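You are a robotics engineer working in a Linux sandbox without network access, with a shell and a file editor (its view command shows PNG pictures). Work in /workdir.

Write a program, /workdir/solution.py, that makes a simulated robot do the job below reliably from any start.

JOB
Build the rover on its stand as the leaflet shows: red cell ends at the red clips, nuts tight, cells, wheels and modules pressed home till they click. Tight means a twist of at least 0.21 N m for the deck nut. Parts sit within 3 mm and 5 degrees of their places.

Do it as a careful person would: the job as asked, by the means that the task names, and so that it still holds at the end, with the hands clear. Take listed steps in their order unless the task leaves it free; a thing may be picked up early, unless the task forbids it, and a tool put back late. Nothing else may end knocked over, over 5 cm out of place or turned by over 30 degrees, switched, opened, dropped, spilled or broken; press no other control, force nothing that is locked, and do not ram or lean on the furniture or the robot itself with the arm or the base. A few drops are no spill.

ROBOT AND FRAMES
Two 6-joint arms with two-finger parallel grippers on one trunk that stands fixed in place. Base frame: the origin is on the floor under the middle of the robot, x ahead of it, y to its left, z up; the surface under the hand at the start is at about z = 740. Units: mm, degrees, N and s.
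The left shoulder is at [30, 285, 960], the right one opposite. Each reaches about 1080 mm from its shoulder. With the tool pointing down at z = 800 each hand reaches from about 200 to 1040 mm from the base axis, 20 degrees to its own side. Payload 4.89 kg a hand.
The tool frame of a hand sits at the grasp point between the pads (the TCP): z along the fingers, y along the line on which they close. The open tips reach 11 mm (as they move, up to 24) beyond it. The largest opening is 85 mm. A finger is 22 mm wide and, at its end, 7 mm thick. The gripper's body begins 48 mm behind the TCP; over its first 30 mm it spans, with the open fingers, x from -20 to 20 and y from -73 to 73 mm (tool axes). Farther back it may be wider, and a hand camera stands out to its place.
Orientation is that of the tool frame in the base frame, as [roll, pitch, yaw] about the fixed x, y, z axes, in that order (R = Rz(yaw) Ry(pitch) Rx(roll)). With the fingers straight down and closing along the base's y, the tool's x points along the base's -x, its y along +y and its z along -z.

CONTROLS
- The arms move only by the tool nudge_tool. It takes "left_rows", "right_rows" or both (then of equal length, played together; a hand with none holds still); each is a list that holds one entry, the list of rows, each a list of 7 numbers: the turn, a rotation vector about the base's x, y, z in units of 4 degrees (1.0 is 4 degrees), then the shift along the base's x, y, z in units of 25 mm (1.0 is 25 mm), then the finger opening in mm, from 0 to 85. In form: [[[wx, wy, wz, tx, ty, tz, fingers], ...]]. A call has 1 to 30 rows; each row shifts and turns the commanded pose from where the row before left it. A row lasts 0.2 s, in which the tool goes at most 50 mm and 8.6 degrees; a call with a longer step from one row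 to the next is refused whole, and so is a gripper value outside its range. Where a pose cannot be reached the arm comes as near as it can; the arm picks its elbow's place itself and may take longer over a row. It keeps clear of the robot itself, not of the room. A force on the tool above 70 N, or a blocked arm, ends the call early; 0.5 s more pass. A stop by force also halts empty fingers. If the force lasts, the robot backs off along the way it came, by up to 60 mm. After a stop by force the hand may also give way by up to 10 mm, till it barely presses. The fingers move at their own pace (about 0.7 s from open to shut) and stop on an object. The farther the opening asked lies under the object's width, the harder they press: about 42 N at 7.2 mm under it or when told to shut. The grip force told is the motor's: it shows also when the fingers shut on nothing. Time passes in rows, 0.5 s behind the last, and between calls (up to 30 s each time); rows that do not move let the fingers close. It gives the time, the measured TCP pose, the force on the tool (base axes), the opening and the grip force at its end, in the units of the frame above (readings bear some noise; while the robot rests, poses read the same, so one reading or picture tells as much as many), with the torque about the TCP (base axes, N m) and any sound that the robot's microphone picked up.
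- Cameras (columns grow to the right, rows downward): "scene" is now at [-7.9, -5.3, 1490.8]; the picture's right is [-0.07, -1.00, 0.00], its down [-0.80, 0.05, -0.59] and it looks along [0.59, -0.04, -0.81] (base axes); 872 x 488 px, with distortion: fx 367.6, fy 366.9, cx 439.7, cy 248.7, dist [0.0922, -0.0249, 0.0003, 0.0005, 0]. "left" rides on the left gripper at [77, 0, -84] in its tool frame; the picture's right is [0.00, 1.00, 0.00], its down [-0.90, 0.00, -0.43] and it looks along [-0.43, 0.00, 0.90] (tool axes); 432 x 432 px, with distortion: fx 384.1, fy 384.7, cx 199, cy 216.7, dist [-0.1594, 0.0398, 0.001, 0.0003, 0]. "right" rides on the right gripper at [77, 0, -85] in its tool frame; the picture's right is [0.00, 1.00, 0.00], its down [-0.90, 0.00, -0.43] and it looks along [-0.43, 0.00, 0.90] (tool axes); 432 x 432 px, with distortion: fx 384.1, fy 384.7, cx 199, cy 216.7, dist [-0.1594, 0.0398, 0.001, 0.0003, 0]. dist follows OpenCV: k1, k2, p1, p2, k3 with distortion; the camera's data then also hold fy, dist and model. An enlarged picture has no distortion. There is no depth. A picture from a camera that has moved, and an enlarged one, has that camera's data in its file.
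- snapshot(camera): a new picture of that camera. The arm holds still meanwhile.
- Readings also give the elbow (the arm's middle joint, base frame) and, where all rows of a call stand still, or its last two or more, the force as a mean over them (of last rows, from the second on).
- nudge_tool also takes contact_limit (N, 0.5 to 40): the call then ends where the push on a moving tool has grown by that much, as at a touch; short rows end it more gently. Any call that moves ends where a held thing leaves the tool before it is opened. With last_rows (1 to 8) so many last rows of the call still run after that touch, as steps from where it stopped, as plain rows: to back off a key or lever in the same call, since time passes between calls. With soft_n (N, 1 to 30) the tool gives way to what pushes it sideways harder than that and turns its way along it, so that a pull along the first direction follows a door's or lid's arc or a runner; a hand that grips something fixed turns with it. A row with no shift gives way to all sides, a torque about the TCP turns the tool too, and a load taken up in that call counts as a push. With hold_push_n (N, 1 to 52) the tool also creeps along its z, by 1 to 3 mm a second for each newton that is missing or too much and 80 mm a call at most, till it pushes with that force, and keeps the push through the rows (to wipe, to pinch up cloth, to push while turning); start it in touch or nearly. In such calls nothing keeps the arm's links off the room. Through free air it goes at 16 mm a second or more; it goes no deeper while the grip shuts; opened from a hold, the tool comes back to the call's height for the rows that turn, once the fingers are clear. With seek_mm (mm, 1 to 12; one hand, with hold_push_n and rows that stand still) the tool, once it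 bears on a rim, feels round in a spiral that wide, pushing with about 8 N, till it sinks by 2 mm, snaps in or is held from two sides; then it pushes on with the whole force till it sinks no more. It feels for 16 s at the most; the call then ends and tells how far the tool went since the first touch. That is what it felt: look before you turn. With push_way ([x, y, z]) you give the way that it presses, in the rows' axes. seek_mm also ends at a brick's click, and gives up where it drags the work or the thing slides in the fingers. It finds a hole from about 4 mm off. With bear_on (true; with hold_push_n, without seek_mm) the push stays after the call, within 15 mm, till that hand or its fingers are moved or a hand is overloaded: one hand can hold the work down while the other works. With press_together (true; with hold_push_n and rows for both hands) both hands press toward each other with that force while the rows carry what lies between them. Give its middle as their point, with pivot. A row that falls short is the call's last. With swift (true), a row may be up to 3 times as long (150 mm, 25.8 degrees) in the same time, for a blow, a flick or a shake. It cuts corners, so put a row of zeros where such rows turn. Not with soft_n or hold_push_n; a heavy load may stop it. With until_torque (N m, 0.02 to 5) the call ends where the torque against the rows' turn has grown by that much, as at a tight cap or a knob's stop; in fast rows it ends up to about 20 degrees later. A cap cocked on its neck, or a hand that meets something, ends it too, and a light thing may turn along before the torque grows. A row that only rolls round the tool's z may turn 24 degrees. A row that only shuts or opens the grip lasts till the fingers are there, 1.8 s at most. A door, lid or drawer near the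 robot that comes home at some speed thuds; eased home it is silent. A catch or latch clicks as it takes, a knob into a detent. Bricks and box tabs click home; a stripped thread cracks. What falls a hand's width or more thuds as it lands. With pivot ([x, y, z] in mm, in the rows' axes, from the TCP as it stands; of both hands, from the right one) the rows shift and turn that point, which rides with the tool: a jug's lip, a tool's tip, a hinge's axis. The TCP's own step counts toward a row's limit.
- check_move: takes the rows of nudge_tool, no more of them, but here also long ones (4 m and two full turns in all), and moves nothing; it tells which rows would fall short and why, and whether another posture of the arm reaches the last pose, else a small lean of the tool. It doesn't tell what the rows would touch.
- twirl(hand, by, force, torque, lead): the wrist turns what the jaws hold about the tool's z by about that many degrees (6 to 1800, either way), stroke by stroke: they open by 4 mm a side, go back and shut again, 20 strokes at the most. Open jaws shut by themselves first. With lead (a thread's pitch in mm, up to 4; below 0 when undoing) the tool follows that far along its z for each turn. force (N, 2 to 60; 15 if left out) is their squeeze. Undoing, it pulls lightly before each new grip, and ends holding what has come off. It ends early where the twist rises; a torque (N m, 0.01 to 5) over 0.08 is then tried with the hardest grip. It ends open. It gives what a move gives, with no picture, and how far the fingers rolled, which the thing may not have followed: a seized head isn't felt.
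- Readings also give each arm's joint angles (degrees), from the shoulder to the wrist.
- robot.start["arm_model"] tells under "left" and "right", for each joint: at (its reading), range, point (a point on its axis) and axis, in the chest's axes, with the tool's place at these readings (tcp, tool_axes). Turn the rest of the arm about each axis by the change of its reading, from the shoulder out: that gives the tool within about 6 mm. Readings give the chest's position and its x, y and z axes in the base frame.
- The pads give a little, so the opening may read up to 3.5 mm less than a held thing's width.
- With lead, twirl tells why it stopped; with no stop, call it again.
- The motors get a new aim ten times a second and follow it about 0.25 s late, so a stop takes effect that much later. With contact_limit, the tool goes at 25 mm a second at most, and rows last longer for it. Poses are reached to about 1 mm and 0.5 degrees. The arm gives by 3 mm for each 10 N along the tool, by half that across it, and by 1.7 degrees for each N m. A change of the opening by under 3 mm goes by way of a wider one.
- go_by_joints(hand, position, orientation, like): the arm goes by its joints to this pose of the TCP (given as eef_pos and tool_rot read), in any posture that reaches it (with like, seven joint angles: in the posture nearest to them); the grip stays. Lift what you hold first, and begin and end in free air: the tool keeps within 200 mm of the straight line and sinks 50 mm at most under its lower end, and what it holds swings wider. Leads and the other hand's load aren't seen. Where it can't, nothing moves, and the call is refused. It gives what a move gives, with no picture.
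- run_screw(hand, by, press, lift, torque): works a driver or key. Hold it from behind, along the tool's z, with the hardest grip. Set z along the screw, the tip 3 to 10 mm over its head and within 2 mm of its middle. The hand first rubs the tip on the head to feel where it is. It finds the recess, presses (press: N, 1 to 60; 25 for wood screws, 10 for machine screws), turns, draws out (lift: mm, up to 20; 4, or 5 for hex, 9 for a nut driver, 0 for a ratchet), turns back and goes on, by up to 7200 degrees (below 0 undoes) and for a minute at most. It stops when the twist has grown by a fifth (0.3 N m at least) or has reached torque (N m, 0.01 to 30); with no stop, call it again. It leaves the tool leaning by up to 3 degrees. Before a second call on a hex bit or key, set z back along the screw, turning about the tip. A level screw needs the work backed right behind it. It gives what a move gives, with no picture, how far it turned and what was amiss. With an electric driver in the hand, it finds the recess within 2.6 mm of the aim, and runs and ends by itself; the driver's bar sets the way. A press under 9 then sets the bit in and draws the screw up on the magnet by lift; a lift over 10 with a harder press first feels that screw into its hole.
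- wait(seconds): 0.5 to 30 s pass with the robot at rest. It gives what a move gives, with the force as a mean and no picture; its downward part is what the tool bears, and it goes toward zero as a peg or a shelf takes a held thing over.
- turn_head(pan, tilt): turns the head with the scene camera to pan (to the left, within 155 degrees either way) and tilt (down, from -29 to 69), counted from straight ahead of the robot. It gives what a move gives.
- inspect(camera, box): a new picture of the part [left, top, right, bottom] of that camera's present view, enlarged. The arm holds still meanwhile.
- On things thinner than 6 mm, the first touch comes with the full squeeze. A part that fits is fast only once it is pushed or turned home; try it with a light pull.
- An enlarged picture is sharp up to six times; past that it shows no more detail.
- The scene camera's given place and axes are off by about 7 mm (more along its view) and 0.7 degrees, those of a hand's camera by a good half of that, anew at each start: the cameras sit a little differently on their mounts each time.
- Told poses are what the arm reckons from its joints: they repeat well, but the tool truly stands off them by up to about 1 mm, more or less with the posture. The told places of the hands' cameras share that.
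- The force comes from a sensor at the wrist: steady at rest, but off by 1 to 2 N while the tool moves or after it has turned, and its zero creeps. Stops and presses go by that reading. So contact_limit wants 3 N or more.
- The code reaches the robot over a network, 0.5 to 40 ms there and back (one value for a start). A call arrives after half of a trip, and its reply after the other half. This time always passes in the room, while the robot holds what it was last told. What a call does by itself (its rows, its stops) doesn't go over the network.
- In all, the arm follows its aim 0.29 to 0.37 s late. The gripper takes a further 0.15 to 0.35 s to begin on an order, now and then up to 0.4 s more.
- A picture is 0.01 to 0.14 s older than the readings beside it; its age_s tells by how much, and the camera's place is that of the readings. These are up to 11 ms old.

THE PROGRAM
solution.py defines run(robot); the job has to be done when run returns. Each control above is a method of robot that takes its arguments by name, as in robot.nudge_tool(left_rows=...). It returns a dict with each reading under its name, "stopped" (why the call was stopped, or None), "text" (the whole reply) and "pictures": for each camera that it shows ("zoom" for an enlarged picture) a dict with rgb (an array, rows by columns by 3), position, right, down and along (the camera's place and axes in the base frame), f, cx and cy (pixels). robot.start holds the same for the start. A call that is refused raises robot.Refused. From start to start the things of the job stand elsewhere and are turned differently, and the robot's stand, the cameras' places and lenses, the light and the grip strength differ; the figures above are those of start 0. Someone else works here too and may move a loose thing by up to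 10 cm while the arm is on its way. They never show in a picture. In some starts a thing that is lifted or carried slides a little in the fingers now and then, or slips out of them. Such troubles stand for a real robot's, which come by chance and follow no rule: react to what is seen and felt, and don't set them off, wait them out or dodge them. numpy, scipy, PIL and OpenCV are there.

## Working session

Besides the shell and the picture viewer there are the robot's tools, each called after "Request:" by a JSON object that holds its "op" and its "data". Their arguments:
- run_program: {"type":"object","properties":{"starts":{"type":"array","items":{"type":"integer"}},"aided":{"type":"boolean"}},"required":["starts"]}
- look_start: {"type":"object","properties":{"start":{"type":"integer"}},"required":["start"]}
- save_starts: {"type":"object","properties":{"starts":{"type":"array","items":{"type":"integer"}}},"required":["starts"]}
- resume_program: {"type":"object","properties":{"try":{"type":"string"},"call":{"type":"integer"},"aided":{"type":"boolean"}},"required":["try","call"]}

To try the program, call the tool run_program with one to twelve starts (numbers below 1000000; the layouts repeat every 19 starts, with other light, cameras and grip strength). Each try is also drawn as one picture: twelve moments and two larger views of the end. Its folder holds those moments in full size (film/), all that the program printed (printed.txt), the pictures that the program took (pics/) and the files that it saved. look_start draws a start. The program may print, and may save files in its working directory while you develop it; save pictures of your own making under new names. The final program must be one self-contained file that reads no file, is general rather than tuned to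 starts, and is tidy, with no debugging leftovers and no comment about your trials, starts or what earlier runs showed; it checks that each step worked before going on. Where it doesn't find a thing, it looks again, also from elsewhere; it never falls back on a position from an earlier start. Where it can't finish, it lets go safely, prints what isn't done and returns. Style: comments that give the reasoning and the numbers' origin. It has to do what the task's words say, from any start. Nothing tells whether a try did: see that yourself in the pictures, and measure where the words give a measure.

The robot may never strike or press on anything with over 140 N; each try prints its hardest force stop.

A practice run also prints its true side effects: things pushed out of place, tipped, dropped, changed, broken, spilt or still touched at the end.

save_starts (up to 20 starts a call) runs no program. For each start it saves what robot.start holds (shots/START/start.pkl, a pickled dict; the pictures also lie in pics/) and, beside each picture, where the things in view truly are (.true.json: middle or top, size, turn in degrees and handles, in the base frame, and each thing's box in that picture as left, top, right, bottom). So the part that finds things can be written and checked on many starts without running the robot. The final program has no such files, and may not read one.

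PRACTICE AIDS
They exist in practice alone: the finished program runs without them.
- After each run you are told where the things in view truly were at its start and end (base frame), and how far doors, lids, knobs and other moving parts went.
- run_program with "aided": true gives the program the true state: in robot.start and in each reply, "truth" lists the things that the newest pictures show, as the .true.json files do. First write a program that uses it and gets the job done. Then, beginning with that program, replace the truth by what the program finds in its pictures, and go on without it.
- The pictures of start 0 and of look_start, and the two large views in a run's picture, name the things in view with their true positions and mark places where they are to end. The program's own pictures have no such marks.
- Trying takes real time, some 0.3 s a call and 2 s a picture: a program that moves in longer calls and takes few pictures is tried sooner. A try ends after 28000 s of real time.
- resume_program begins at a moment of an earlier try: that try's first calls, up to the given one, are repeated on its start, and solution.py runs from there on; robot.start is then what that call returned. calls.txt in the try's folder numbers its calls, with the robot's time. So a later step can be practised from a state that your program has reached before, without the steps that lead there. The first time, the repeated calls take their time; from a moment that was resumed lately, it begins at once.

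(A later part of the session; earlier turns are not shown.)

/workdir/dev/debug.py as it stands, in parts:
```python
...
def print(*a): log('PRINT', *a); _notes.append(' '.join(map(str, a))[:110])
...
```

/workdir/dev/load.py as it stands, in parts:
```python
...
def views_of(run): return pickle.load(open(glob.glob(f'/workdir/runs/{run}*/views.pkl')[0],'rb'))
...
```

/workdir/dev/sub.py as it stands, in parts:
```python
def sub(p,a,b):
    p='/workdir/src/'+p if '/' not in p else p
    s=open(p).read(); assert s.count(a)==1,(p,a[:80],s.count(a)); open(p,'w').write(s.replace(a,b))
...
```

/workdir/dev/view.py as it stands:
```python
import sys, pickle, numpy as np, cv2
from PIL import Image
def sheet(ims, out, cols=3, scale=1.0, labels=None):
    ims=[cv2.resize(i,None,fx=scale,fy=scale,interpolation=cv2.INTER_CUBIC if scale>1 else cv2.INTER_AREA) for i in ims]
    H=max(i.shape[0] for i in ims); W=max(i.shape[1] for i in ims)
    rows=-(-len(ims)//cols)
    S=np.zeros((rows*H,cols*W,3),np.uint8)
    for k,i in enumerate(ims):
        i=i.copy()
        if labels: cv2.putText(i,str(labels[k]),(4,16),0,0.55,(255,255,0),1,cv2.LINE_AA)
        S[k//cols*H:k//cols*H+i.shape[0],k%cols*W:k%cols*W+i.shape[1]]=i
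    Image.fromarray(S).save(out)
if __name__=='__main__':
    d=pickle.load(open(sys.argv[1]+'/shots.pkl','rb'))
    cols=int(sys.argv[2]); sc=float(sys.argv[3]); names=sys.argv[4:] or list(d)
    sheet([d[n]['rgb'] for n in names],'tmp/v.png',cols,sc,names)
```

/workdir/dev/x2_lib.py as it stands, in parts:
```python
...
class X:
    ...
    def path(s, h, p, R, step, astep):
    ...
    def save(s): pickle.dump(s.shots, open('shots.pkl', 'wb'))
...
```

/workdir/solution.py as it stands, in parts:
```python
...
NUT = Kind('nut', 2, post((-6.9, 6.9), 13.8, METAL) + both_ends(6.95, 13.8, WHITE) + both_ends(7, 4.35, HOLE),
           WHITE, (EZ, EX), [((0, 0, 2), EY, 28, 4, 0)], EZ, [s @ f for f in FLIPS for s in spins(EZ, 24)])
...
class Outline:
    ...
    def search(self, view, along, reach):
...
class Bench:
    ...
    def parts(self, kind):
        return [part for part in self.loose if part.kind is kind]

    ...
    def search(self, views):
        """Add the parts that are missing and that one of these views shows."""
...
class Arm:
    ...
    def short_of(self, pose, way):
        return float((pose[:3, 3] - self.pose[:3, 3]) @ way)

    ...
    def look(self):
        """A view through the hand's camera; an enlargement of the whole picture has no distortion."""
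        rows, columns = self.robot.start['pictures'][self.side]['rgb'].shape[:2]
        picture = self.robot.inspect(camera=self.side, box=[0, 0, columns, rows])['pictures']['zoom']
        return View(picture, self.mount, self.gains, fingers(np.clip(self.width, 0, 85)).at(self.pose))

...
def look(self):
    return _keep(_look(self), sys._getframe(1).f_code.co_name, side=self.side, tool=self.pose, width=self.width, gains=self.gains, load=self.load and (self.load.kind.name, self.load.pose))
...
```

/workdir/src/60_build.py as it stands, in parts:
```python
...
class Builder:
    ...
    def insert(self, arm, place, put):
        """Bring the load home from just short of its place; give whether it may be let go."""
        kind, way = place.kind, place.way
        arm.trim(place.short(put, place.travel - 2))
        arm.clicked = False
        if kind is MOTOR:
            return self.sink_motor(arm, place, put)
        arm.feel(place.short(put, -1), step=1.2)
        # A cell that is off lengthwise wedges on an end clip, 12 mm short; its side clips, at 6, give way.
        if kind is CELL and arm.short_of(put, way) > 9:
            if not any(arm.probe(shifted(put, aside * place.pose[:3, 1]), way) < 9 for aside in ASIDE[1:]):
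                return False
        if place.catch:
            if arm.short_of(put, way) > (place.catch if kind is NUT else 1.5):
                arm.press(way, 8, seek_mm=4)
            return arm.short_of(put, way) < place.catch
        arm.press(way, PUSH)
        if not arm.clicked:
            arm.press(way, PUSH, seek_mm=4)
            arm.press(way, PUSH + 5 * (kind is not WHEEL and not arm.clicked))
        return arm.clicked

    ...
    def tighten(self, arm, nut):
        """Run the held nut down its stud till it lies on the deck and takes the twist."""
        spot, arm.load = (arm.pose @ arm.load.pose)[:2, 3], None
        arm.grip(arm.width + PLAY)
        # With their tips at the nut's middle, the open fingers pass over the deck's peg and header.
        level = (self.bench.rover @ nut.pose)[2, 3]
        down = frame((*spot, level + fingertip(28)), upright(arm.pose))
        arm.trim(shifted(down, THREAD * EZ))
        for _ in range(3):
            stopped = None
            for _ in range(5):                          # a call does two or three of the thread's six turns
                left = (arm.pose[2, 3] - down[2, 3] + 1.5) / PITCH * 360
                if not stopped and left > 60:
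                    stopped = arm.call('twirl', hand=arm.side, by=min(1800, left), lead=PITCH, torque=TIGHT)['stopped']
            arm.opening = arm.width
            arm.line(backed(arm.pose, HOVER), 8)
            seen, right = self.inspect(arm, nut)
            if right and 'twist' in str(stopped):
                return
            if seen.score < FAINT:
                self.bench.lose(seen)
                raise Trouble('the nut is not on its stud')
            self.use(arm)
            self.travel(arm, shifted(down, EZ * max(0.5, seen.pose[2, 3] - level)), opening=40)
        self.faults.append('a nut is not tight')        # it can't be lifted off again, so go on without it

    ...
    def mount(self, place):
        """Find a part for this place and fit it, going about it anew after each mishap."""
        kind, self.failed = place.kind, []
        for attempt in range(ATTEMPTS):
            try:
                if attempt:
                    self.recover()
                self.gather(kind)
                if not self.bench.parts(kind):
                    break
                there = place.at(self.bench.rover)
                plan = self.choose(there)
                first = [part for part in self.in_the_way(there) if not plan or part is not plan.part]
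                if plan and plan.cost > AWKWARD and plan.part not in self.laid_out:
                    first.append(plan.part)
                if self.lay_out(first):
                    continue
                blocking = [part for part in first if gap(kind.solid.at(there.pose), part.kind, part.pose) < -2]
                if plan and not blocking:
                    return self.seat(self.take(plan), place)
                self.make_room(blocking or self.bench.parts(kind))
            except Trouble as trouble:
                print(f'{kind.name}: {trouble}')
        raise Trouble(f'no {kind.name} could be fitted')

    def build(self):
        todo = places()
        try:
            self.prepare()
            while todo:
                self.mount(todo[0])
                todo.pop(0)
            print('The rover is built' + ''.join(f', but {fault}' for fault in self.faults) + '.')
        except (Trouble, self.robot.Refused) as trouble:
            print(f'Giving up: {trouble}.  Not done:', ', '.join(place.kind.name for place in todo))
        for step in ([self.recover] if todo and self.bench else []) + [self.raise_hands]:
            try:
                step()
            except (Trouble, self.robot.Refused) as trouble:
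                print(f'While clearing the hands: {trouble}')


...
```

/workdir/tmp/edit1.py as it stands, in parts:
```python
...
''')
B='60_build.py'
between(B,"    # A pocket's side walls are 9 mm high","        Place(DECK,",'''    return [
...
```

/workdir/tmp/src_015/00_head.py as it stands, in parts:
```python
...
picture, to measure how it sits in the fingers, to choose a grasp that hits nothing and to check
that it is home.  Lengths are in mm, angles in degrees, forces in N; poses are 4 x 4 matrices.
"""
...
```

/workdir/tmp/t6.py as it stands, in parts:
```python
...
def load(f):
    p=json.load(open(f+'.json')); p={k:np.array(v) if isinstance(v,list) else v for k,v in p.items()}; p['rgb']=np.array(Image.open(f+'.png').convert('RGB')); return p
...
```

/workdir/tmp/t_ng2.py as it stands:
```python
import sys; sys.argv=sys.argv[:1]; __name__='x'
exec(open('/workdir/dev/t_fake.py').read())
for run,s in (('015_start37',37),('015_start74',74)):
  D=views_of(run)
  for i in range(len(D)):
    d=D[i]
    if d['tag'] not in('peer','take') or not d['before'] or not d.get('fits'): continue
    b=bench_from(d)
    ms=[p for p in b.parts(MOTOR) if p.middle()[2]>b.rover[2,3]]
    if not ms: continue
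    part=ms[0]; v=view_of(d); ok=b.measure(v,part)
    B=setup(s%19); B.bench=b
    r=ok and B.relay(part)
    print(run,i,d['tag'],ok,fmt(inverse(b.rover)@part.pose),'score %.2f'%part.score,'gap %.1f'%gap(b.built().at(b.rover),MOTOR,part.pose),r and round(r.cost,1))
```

View /workdir/runs/018_start93/film.png

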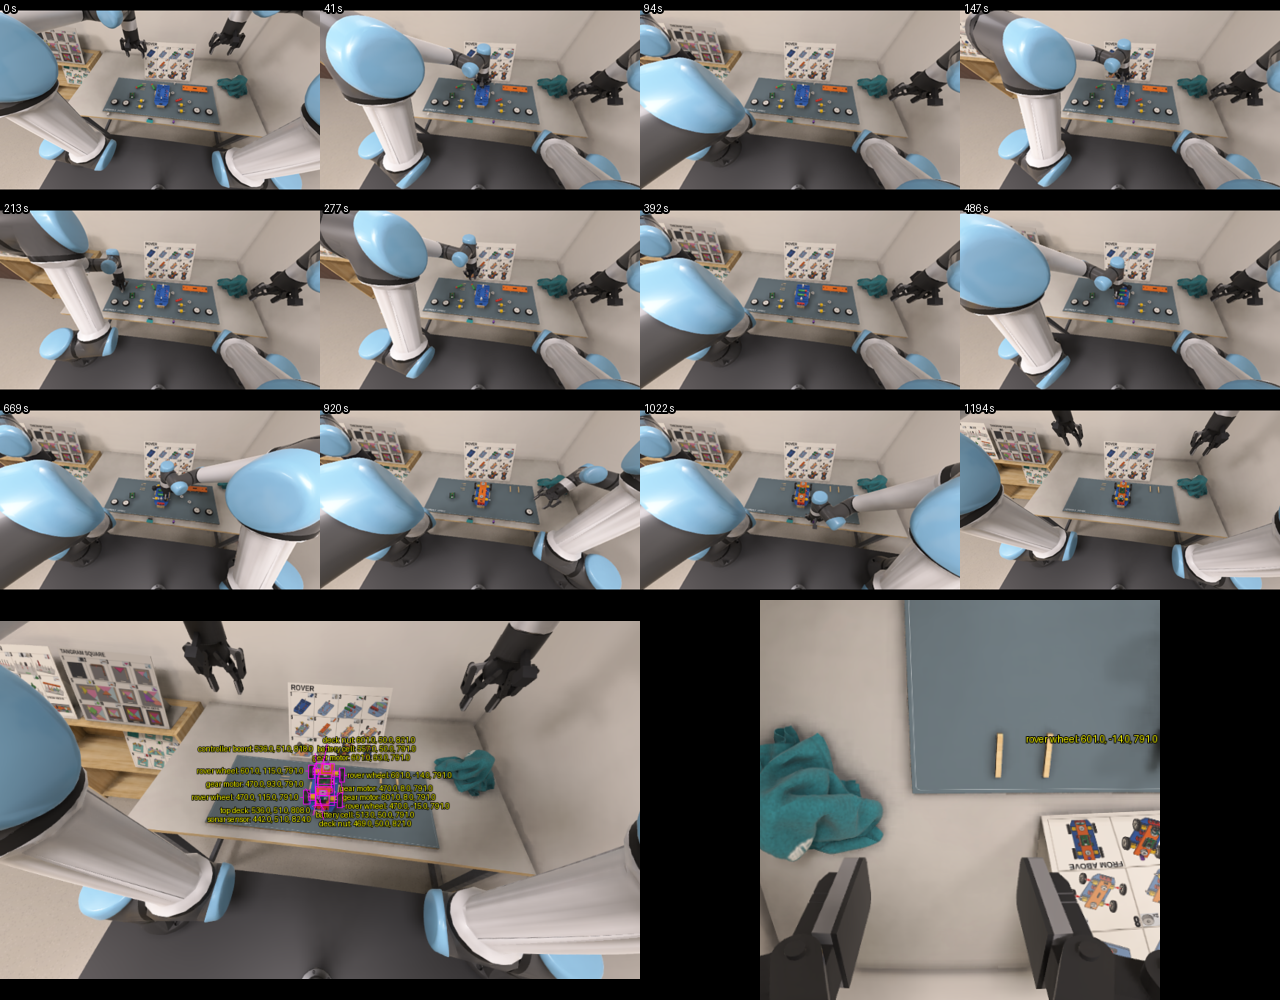

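```bash
cd /workdir; cat src/20_vision.py
```

```text
# ------------------------------------------------------------------------------------ vision

MAT_COLOUR = np.array([0.80, 0.92, 1.0])        # the mat's slate blue in neutral light
# Hue, its tolerance and the saturation from which each coloured paint counts.  Sheen pales
# a paint to about half of its saturation; the mat's stays under 0.35.
HUES = {BLUE: (218, 16, 0.40), RED: (358, 12, 0.38), ORANGE: (25, 9, 0.45), YELLOW: (52, 11, 0.40),
        GREEN: (135, 22, 0.28), TEAL: (179, 12, 0.40), PURPLE: (274, 22, 0.28), WOOD: (39, 10, 0.18)}


class View:
    """An undistorted picture with its camera, white-balanced and scaled by the mat's brightness."""

    def __init__(self, picture, mount=np.eye(4), gains=np.ones(3), hands=None):
        axes = np.array([picture['right'], picture['down'], picture['along']]).T
        self.told = frame(picture['position'], Rotation.from_matrix(axes).as_matrix())
        self.pose = self.told @ mount
        self.f, self.centre = picture['f'], np.array([picture['cx'], picture['cy']])
        self.raw, self.hands = picture['rgb'], hands
        self.size = np.array(self.raw.shape[1::-1])
        self.over_mat, self.glare = np.ones(self.raw.shape[:2], np.float32), False
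        self.balance(gains)

    def balance(self, gains):
        self.image = cv2.GaussianBlur(self.raw.astype(np.float32), (0, 0), 0.7) * np.float32(gains / 255)
        self.hsv = cv2.cvtColor(self.image, cv2.COLOR_RGB2HSV)
        self.maps = {}
        hue, saturation, value = self.hsv.transpose(2, 0, 1)
        mat = (np.abs(hue - 203) < 25) & (saturation > 0.1) & (saturation < 0.33) & (value > 0.25)
        self.level = float(np.percentile(value[mat], 60)) if mat.mean() > 0.04 else 0.52

    def lenient(self, light=1.0):
        """The same view for a part that is known to be there and gets that share of the light.

        A flat face that mirrors a lamp loses its colour; a search can't allow for that, a measurement can.
        """
        view = copy.copy(self)
        view.level, view.maps, view.glare = light * self.level, {}, True
        return view

    @property
    def eye(self):
        return self.pose[:3, 3]

    def project(self, points):
        local = apply(inverse(self.pose), points)
        return local[..., :2] / np.maximum(local[..., 2:], 1) * self.f + self.centre

    def rays(self, pixels):
        plane = (np.asarray(pixels, float) - self.centre) / self.f
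        return unit(np.concatenate([plane, np.ones_like(plane[..., :1])], -1)) @ self.pose[:3, :3].T

    def on_level(self, pixels, z):
        rays = self.rays(pixels)
        return self.eye + rays * ((z - self.eye[2]) / np.minimum(rays[..., 2:], -1e-3))

    def inside(self, pixels, margin=0):
        within = (pixels >= margin) & (pixels <= self.size - 1 - margin)
        return within[..., 0] & within[..., 1]

    def scale(self, point):
        """Pixels per mm at that point."""
        return self.f / max(apply(inverse(self.pose), point)[2], 1)

    def fineness(self):
        """Pixels per mm on the mat, in the middle of the picture."""
        return max(0.5, self.scale(self.on_level(self.size / 2, PLATE_HEIGHT + MAT_Z)))

    def set_mat(self, mat):
        """Note which pixels have the mat behind them, and not the table, which is nearly white."""
        coarse = np.stack(np.meshgrid(*(np.arange(1, n, 3) for n in self.size)), -1)
        local = apply(inverse(mat.poses[0]), self.on_level(coarse, mat.poses[0, 2, 3] + mat.halves[0, 2]))
        within = (np.abs(local[..., :2]) < mat.halves[0, :2] - 2).all(-1)
        self.over_mat = cv2.resize(np.float32(within), tuple(map(int, self.size)))

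    def telling(self, paint):
        """For each pixel, 1 if finding that paint there means something: on the table, white has to stand out."""
        if paint != WHITE or self.over_mat.min() == 1:
            return np.ones_like(self.over_mat)
        return np.maximum(self.over_mat, self.oddness())

    def oddness(self):
        """How unlike each pixel is to all that lie 22 mm from it: 1 on a small thing, 0 along an edge."""
        if NOTHING not in self.maps:
            value = cv2.GaussianBlur(self.hsv[..., 2], (0, 0), self.fineness())
            reach, least = int(22 * self.fineness()), np.inf
            padded = np.pad(value, reach, 'edge')
            for angle in np.radians(np.arange(0, 360, 6)):
                row, column = (reach + round(reach * part) for part in (np.sin(angle), np.cos(angle)))
                least = np.minimum(least, np.abs(padded[row:, column:][:self.size[1], :self.size[0]] - value))
            self.maps[NOTHING] = np.float32(ramp(least / self.level, 0.01, 0.06))
        return self.maps[NOTHING]

    def likeness(self, paint):
        """For each pixel, from 0 to 1, how well it passes for that paint."""
        if paint not in self.maps:
            hue, saturation, value = self.hsv.transpose(2, 0, 1)
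            bright = value / self.level
            if paint in HUES:
                middle, tolerance, pale = HUES[paint]
                off = np.abs((hue - middle + 180) % 360 - 180)
                like = (ramp(off, 1.7 * tolerance, tolerance) * ramp(saturation, pale - 0.08, pale + 0.06)
                        * ramp(bright, 0.15, 0.3))
            elif paint == BLACK:
                chroma = saturation * bright
                like = ramp(bright, 0.95, 0.6) * np.maximum(ramp(chroma, 0.2, 0.1), ramp(bright, 0.65, 0.4))
            elif paint == WHITE:
                warm = np.abs(hue - 203) > 45                   # the mat is always bluish
                like = ramp(bright, 0.7, 1.0) * ramp(saturation, np.where(warm, 0.26, 0.17), np.where(warm, 0.16, 0.09))
            elif paint == HOLE:                                 # darker than what lies within 5 mm
                size = 2 * int(5 * self.fineness()) + 1
                like = ramp(value / np.maximum(cv2.dilate(value, np.ones((size, size))), 0.01), 0.9, 0.65)
            else:
                like = np.full_like(hue, 0.5)
            self.maps[paint] = like.astype(np.float32)
        return self.maps[paint]

    def passing(self, paint):
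        """Like likeness, but in a lenient view the paint may also be paled to a tint or a grey."""
        if not self.glare or paint >= WHITE:
            return self.likeness(paint)
        if (paint, WHITE) not in self.maps:
            hue, saturation, value = self.hsv.transpose(2, 0, 1)
            like = 0.45 * ramp(saturation, 0.14, 0.09)
            if paint in HUES:
                middle, tolerance, _ = HUES[paint]
                off = np.abs((hue - middle + 180) % 360 - 180)
                like = np.maximum(like, 0.9 * ramp(off, 1.7 * tolerance, tolerance) * ramp(saturation, 0.06, 0.16))
            self.maps[paint, WHITE] = np.float32(np.maximum(like * ramp(value / self.level, 0.5, 0.8), self.likeness(paint)))
        return self.maps[paint, WHITE]


def sample(image, pixels):
    pixels = pixels.astype(np.float32)
    return cv2.remap(image, pixels[..., 0], pixels[..., 1], cv2.INTER_LINEAR, borderMode=cv2.BORDER_REPLICATE)


class Outline:
    """The colour borders that a solid should show in a view, and where the picture has them.

    shift is how far (pixels, along normals) each border really lies from where it is expected,
    weight how clear it is, and slope the change of shift per mm that its point moves.
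    """

    def __init__(self, view, solid, reach, others=None):
        scale = view.scale(solid.poses[:, :3, 3].mean(0))
        points, tangents, pieces = solid.edges(view.eye, max(1.0, 4 / scale))
        pixels = view.project(points)
        along = unit(view.project(points + 0.1 * tangents) - pixels)
        normals = np.stack([-along[:, 1], along[:, 0]], 1)
        keep = view.inside(pixels, 3)
        scene = sum(s for s in (solid, others, view.hands) if s is not None)
        distance = np.linalg.norm(points - view.eye, axis=1)
        keep[keep] = scene.cast(view.eye, view.rays(pixels[keep]))[0] > distance[keep] - 0.6
        points, pixels, normals, along, pieces = (a[keep] for a in (points, pixels, normals, along, pieces))
        hits = [scene.cast(view.eye, view.rays(pixels + side * 0.3 * scale * normals))[1] for side in (-1, 1)]
        paints = [np.where(hit < 0, NOTHING, scene.paints[hit]) for hit in hits]
        keep = (((hits[0] == pieces) | (hits[1] == pieces)) & (paints[0] != paints[1])
                & (np.minimum(*paints) < METAL))
        if view.hands is not None:                      # stay well off the fingers' outline
            for side in (-1, 1):
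                beside = view.rays(pixels + side * (1.0 * scale + 2) * normals)
                keep &= view.hands.cast(view.eye, beside)[1] < 0
        self.points, self.pixels, self.normals, self.pieces = (a[keep] for a in (points, pixels, normals, pieces))
        self.paints, self.scale = [p[keep] for p in paints], scale
        self.slope = np.stack([((view.project(self.points + 0.1 * axis) - self.pixels) * self.normals).sum(1) / 0.1
                               for axis in np.eye(3)], 1)
        self.shift = self.weight = np.zeros(0)
        if keep.any():
            self.search(view, along[keep], max(2.5, reach * scale))

    def search(self, view, along, reach):
        side = 3                                        # the colours are read this many pixels off
        steps = np.arange(-int(reach) - side - 1, int(reach) + side + 2)
        line = self.pixels[:, None] + steps[None, :, None] * self.normals[:, None]
        colours = sum(sample(view.image, line + k * along[:, None]) for k in (-1.3, 0, 1.3)) / 3
        strength = np.linalg.norm(np.gradient(colours, axis=1), axis=2) / view.level
        fits = np.ones_like(strength)
        for paint in np.unique(self.paints):
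            if paint < METAL:
                passing = sample(view.passing(paint), line)
                like = sample(view.likeness(paint), line) * (0.3 + 0.7 * sample(view.telling(paint), line))
                for sign, paints in zip((-1, 1), self.paints):
                    own, across = np.roll(passing, -sign * side, 1), np.roll(like, sign * side, 1)
                    fits[paints == paint] *= ((0.08 + 0.92 * own) * (1 - 0.6 * across))[paints == paint]
        peak = (strength >= np.roll(strength, 1, 1)) & (strength > np.roll(strength, -1, 1)) & (np.abs(steps) <= reach)
        clear = peak * np.sqrt(fits) * strength / (strength + 0.06)
        best = (clear * np.exp(-0.7 * (steps / reach) ** 2)).argmax(1).clip(1, len(steps) - 2)
        rows = np.arange(len(best))
        before, top, after = (strength[rows, best + k] for k in (-1, 0, 1))
        self.shift = steps[best] + np.clip(0.5 * (after - before) / np.maximum(2 * top - before - after, 1e-6), -1, 1)
        self.weight = clear[rows, best] * view.inside(self.pixels + self.shift[:, None] * self.normals, 2)

    def equations(self, pose, reach):
        """Weighted rows of "a twist of that pose moves each border to where it is seen"."""
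        local, slope = apply(inverse(pose), self.points), self.slope @ pose[:3, :3]
        jacobian = np.hstack([np.radians(np.cross(local, slope)), slope])
        # Single borders are good to about 0.3 pixels or 0.1 mm, but neighbours err alike.
        error = 3 * np.hypot(0.3, 0.1 * self.scale)
        weight = self.weight / np.sqrt(1 + (self.shift / max(0.6, 0.4 * reach * self.scale)) ** 2) / error
        return jacobian * weight[:, None], self.shift * weight

    def agreement(self):
        """How much of the expected outline is there, from 0 to about 0.8."""
        return self.weight * np.exp(-0.5 * (self.shift / np.hypot(0.9, 0.3 * self.scale)) ** 2)


def fit(views, solid, pose, spread, reaches=(4, 2.5, 1.5, 1, 0.7), others=None):
    """Move a solid from a guessed pose onto its outline in the views; give the pose and the match.

    spread is how far the guess may be off (turns, then shifts, in the pose's own axes) or a
    6 x 6 matrix that takes a twist to its size in such units.
    """
    guess, stiffness = pose, np.diag(1 / np.array(spread, float)) if np.ndim(spread) == 1 else spread
    for reach in reaches:
        outlines = [Outline(view, solid.at(pose), reach, others) for view in views]
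        rows = [o.equations(pose, reach) for o in outlines] + [(stiffness, stiffness @ twist_between(pose, guess))]
        pose = twisted(pose, np.linalg.lstsq(*(np.concatenate(r) for r in zip(*rows)), rcond=None)[0])
    seen = np.concatenate([Outline(view, solid.at(pose), reaches[-1], others).agreement() for view in views])
    return pose, float(seen.sum() / (len(seen) + 5))


def patch(view, point, radius, fineness):
    """A square grid of pixels round a point, with so many to the mm."""
    count = int(radius * fineness)
    steps = np.arange(-count, count + 1) * view.scale(point) / fineness
    return view.project(point) + np.stack(np.meshgrid(steps, steps), -1)


def in_sight(view, pixels, distance, others):
    """Which of these pixels are in the picture, with nothing known nearer than that distance."""
    free = view.inside(pixels)
    for solid in (others, view.hands):
        if solid is not None and len(solid):
            depth = solid.cast(view.eye, view.rays(pixels).reshape(-1, 3))[0].reshape(free.shape)
            free &= depth > distance
    return free


def drawn(view, solid, pixels):
    """The paint and the distance of the solid in each of these pixels."""
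    rays = view.rays(pixels).reshape(-1, 3)
    depth, piece = solid.cast(view.eye, rays)
    paints = np.where(piece < 0, NOTHING, solid.paints[piece])
    metal = np.flatnonzero(paints == METAL)             # it looks white where it mirrors the ceiling
    paints[metal[solid.distances(view.eye + rays[metal] * depth[metal, None] + EZ).min(0) > 0.7]] = WHITE
    return paints.reshape(pixels.shape[:2]), depth.reshape(pixels.shape[:2])


def rim(paints, width):
    """A band of that many pixels round what is drawn, one pixel off it."""
    inside = np.uint8(paints != NOTHING)
    return cv2.dilate(inside, np.ones((2 * width + 3,) * 2)) > cv2.dilate(inside, np.ones((3, 3)))


def shown(view, kind, pose, others):
    """The share of a part at that pose that the view would show."""
    pixels = patch(view, apply(pose, kind.middle), kind.radius, 12 / kind.radius)
    paints, depth = drawn(view, kind.solid.at(pose), pixels)
    return (in_sight(view, pixels, depth - 1, others) & (paints != NOTHING)).sum() / max(1, (paints != NOTHING).sum())


def colour_match(view, kind, pose, others):
    """From 0 to 1: each paint is where it should be, and the key paint ends where the part does."""
    middle = apply(pose, kind.middle)
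    pixels = patch(view, middle, kind.radius + 5, min(1.5, 60 / kind.radius))
    paints, depth = drawn(view, kind.solid.at(pose), pixels)
    free = in_sight(view, pixels, np.where(paints == NOTHING, np.linalg.norm(middle - view.eye), depth - 1), others)
    due = np.array([(paints == p) & free for p in kind.paints])
    if due.sum() < 0.15 * (paints != NOTHING).sum():
        return 0.0
    met = due * np.array([sample(view.passing(p), pixels) for p in kind.paints])
    # A paint that shows where another should is as wrong as one that is missing.
    stray = ~due * (due - met).sum(0) * np.array([sample(view.likeness(p), pixels) for p in kind.paints])
    areas = (due + stray).sum((1, 2))
    shares = np.sqrt(areas)                             # small paints count for more than their area
    found = (met.sum((1, 2)) / np.maximum(areas, 1)) @ shares / shares.sum()
    telling = sample(view.telling(kind.key), pixels)
    found *= ramp(telling[due.any(0)].mean(), -0.1, 0.3)    # only its lit third or so stands out from the table
    beyond = (sample(view.likeness(kind.key), pixels) * (0.3 + 0.7 * telling))[rim(paints, 3) & free]
    return float(found * (1 - (0.4 if kind.key == BLACK else 0.8) * beyond.sum() / (len(beyond) + 1)))


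def guesses(view, kind, spot, slack, others):
    """Resting poses within slack of a spot on the floor that suit the colours best."""
    fineness = min(0.9, 28 / kind.radius)
    point = spot + EZ * min(kind.radius, 12)
    wide, narrow = (patch(view, point, kind.radius + 7 + extra, fineness) for extra in (slack, 0))
    free = in_sight(view, wide, np.linalg.norm(point - view.eye) + 10, others)
    blur = 0.3 * view.scale(point) / fineness
    size, places = (fft.next_fast_len(len(wide), True),) * 2, len(wide) - len(narrow) + 1
    telling = {p: sample(view.telling(p), wide) * free for p in kind.paints}
    seen = {p: sample(cv2.GaussianBlur(view.likeness(p), (0, 0), blur), wide) * telling[p] for p in kind.paints}
    shade = sample(cv2.GaussianBlur(view.hsv[..., 2], (0, 0), blur), wide) / view.level
    borders = ramp(np.hypot(*np.gradient(shade)), 0.01, 0.06) * free
    # A paint counts for a pose where it is seen and against it where not.  The key paint counts
    # against it on the rim, and a change of shade for it on the borders between its paints.
    spectra = fft.rfft2(np.float32([2 * seen[p] - 0.8 * telling[p] for p in seen]
                                   + [-0.5 * seen[kind.key], borders - cv2.GaussianBlur(borders, (0, 0), 3)]), size)
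    found, usual = [], 0
    for up in kind.ups:
        is_round = kind.axis is not None and abs(up @ kind.axis) > 0.5
        best = []
        for yaw in [0] if is_round else np.arange(0, 360, 6 if kind.radius > 60 else 15):
            pose = kind.resting(up, yaw, spot)
            paints = drawn(view, kind.solid.at(pose), narrow)[0]
            lines = cv2.morphologyEx(np.uint8(paints), cv2.MORPH_GRADIENT, cv2.getStructuringElement(cv2.MORPH_CROSS, (3, 3)))
            stencils = fft.rfft2(np.float32([paints == p for p in seen] + [rim(paints, 2), lines > 0]), size)
            score = fft.irfft2((spectra * stencils.conj()).sum(0), size)[:places, :places]
            row, column = np.array(np.unravel_index(score.argmax(), score.shape)) + len(narrow) // 2
            best.append((score.max(), yaw, shifted(pose, view.on_level(wide[row, column], point[2]) - point)))
        first = max(best, key=lambda b: b[0])
        # A part that is nearly alike from both ends needs the opposite heading tried as well.
        back = [b for b in best if abs((b[1] - first[1]) % 360 - 180) < 40 and kind.ends_differ]
        found += [first] + ([max(back, key=lambda b: b[0])] if back else [])
        usual = usual or len(found)
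    # The usual way up is always tried, and so are the three best of the others.
    found[usual:] = sorted(found[usual:], key=lambda b: -b[0])[:3]
    return [pose for top, _, pose in found if top > max(0, 0.6 * max(b[0] for b in found))]


def stiffness_of(pose, kind, spread):
    """The matrix for fit from a spread given in the axes that the pose is given in."""
    own = np.zeros((6, 6))
    own[:3, :3] = own[3:, 3:] = pose[:3, :3]
    stiffness = own / np.array(spread)[:, None]
    return stiffness if kind.axis is None else np.vstack([stiffness, np.r_[kind.axis, 0, 0, 0]])


def resting_spread(pose, kind, tilt, lift):
    """For a part that lies on something: tilt and lift say how firmly."""
    return stiffness_of(pose, kind, (tilt, tilt, 10, 6, 6, lift))


def settle(views, kind, pose, others, spread, reaches=(4, 2.5, 1.5, 1, 0.7)):
    """Fit a part in the views; give its pose and a score that is about 0.3 to 0.7 if it is there."""
    pose, edges = fit(views, kind.solid, pose, spread, reaches, others)
    colours = [c for c in (colour_match(view, kind, pose, others) for view in views) if c > 0]
    return pose, edges * float(np.mean(colours or [0]))


def blobs(view, kind, others):
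    """The pixels round which there is most of the kind's key paint, not counting known things."""
    shrink = 0.4 / view.fineness()
    like = view.likeness(kind.key) * view.telling(kind.key)
    if kind.key == WHITE:
        like = like + view.oddness() * (1 - view.over_mat)
    like = cv2.resize(like, None, None, shrink, shrink, cv2.INTER_AREA)
    pixels = (np.stack(np.meshgrid(*map(np.arange, like.shape[::-1])), -1) + 0.5) / shrink - 0.5
    some = like > 0.1
    if some.any() and others:                           # a part may have dropped on the plate or the deck
        behind = drawn(view, others + view.hands, pixels[some][None])[0][0]
        like[some] *= np.isin(behind, (NOTHING, BLUE, ORANGE)) & (behind != kind.key)
    size = 0.4 * min(0.5 * kind.radius, 22)
    peaks = cv2.GaussianBlur(like, (0, 0), size) - 0.8 * cv2.GaussianBlur(like, (0, 0), 3 * size)
    top = (peaks == cv2.dilate(peaks, np.ones((2 * int(size) + 3,) * 2))) & (peaks > 0.025)
    return pixels[top][np.argsort(-peaks[top])]
```

```bash
cd /workdir; cat > tmp/t_end.py <<'EOF'
exec(open('/workdir/dev/load.py').read())
from PIL import Image
ims=[]
for r in ('018_start93','018_start46','018_start54','018_start38'):
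    d=views_of(r)[-1]; im=Image.fromarray(d['rgb']); im=im.resize((int(im.width*480/im.height),480)); ims.append(im)
W=sum(i.width for i in ims); o=Image.new('RGB',(W,480)); x=0
for i in ims: o.paste(i,(x,0)); x+=i.width
o.save('/workdir/tmp/v.png'); print(o.size)
EOF
OMP_NUM_THREADS=1 python3 tmp/t_end.py
```

```text
(3436, 480)
```

View /workdir/tmp/v.png

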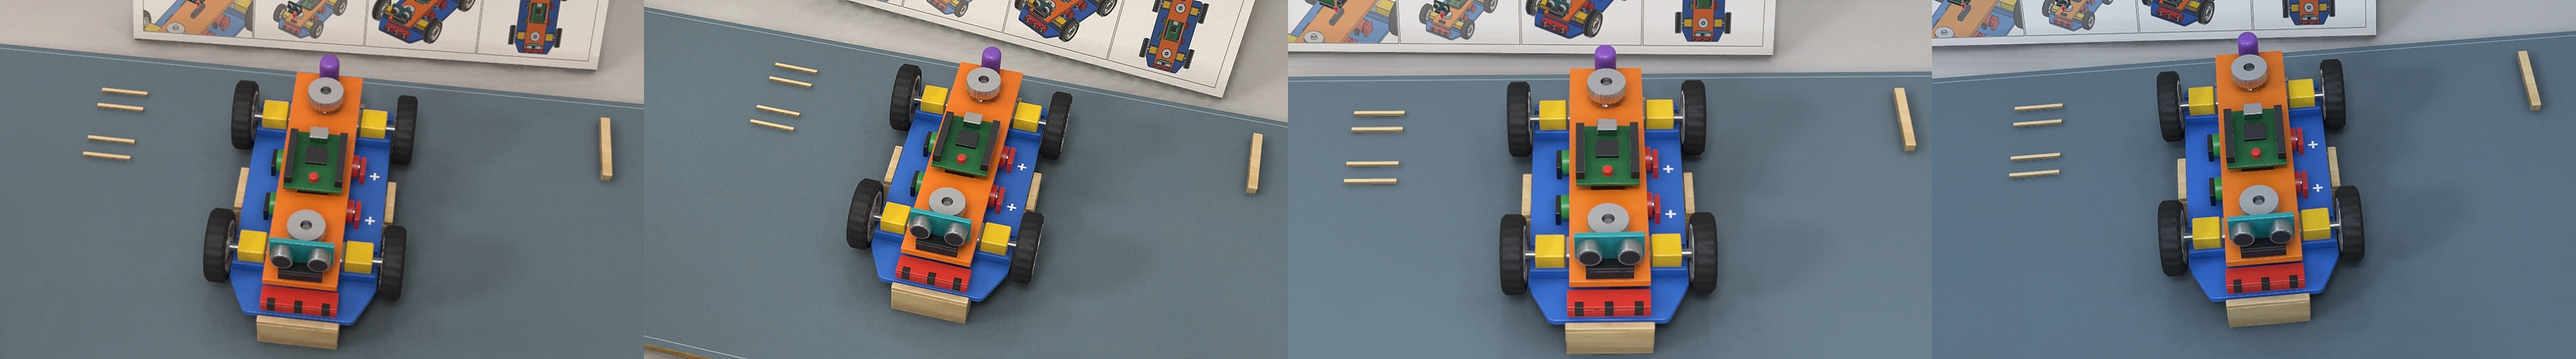

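```bash
cd /workdir; python3 - <<'EOF'
import sys; sys.path.insert(0,'/workdir/dev')
from sub import sub
B='60_build.py'
sub(B,"""            if arm.short_of(put, way) > (place.catch if kind is NUT else 1.5):
""","""            # A nut stops on its thread; a spacer or the deck drops the last few mm by itself.
            if arm.short_of(put, way) > (place.catch if kind is NUT else 4):
""")
sub(B,"""            except Trouble as trouble:
                print(f'{kind.name}: {trouble}')""","""            except (Trouble, self.robot.Refused) as trouble:
                print(f'{kind.name}: {trouble}')""")
sub(B,"""                self.mount(todo[0])
                todo.pop(0)
""","""                self.mount(todo[0])
                print(f'{todo.pop(0).kind.name} fitted at {self.readings["time_s"]:.0f} s')
""")
sub(B,"""            if right and 'twist' in str(stopped):
                return
""","""            if right and 'twist' in str(stopped):
                print(f'nut: {stopped}')
                return
""")
sub('00_head.py','''that it is home.  Lengths''','''that it is home.  The program first calibrates its cameras on the chassis and finds all parts.  Then,
part by part, it looks again, grasps, brings the part in by touch and checks it by its click, by a
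touch or by a look.  A part that slips or is moved is sought anew.

Lengths''')
EOF
dev/build.sh final; python3 -m pyflakes solution.py 2>/dev/null | head; python3 - <<'EOF'
import ast,re
s=open('/workdir/solution.py').read(); t=ast.parse(s)
names={n.name for n in ast.walk(t) if isinstance(n,(ast.FunctionDef,ast.ClassDef))}|{x.id for n in t.body if isinstance(n,ast.Assign) for y in n.targets for x in ast.walk(y) if isinstance(x,ast.Name)}
print('unused',[n for n in names if len(re.findall(r'\b'+n+r'\b',s))<2 and not n.startswith('__')])
print('attrs',[a for a in set(re.findall(r'self\.(\w+)',s)) if len(re.findall(r'\.'+a+r'\b',s))<2 and 'def '+a not in s])
print(max(map(len,s.split('\n'))), len(s.split('\n')))
print([l for l in s.split('\n') if re.search(r'\b(run \d|start \d|trial|debug|TODO|layout|earlier)\b',l)])
EOF
sed -n 1,12p solution.py; grep -h "twirl" runs/015_start45/printed.txt | sed 's/  */ /g' | cut -c1-330 | head -4; OMP_NUM_THREADS=1 python3 dev/t_fake.py 3 2>&1 | tail -4; cp solution.py tmp/final_019.py
```

```text
unused ['run']
attrs ['pieces']
132 1988
[]
"""Build the rover on its stand, step by step as the leaflet shows.

Every part is modelled as a few boxes and cylinders.  The same models serve to find a part in a
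picture, to measure how it sits in the fingers, to choose a grasp that hits nothing and to check
that it is home.  The program first calibrates its cameras on the chassis and finds all parts.  Then,
part by part, it looks again, grasps, brings the part in by touch and checks it by its click, by a
touch or by a look.  A part that slips or is moved is sought anew.

Lengths are in mm, angles in degrees, forces in N; poses are 4 x 4 matrices.
"""
import copy
import functools
[1039 1326s c614] twirl by=1800 lead=1.25 torq=0.3 F [-3.3 -3.8 -3.8] w 41.6 None :: fingers rolled: 1030.0 | strokes: 7
[1105 1417s c615] twirl by=1781.8385788881862 lead=1.25 torq=0.3 F [-3.5 -3.7 -4. ] w 41.2 None :: fingers rolled: 900.0 | strokes: 6
[1142 1477s c616] twirl by=1090.6385788881926 lead=1.25 torq=0.3 F [1.3 1. 0.7] w 40.7 the twist at the wrist rose to the torque asked for :: fingers rolled: 251.0 | strokes: 4 | stopped: 
[1243 1623s c638] twirl by=1800 lead=1.25 torq=0.3 F [-3.1 -3.8 -4.1] w 38.9 None :: fingers rolled: 1020.0 | strokes: 7
beacon fitted at 0 s
sonar fitted at 0 s
The rover is built.
  sim 512s cpu 61s
```

```bash
cd /workdir; python3 - <<'EOF'
import sys; sys.path.insert(0,'/workdir/dev')
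from sub import sub
sub('20_vision.py',"self.points, self.pixels, self.normals, self.pieces = (a[keep] for a in (points, pixels, normals, pieces))","self.points, self.pixels, self.normals = (a[keep] for a in (points, pixels, normals))")
EOF
grep -n "pieces" dev/load.py | head -3; dev/build.sh final; OMP_NUM_THREADS=1 python3 tmp/t_ng2.py 2>&1 | head -2; cp solution.py tmp/final_019.py; tail -5 solution.py
```

```text
015_start37 47 peer True [-65.63 -31.97   8.95] r[ -0.96  12.4  179.14] score 0.59 gap -2.5 6.8
015_start37 48 peer True [-67.22 -34.08   6.65] r[   4.46   -6.5  -179.68] score 0.58 gap -2.5 None
                print(f'While clearing the hands: {trouble}')


def run(robot):
    Builder(robot).build()
```

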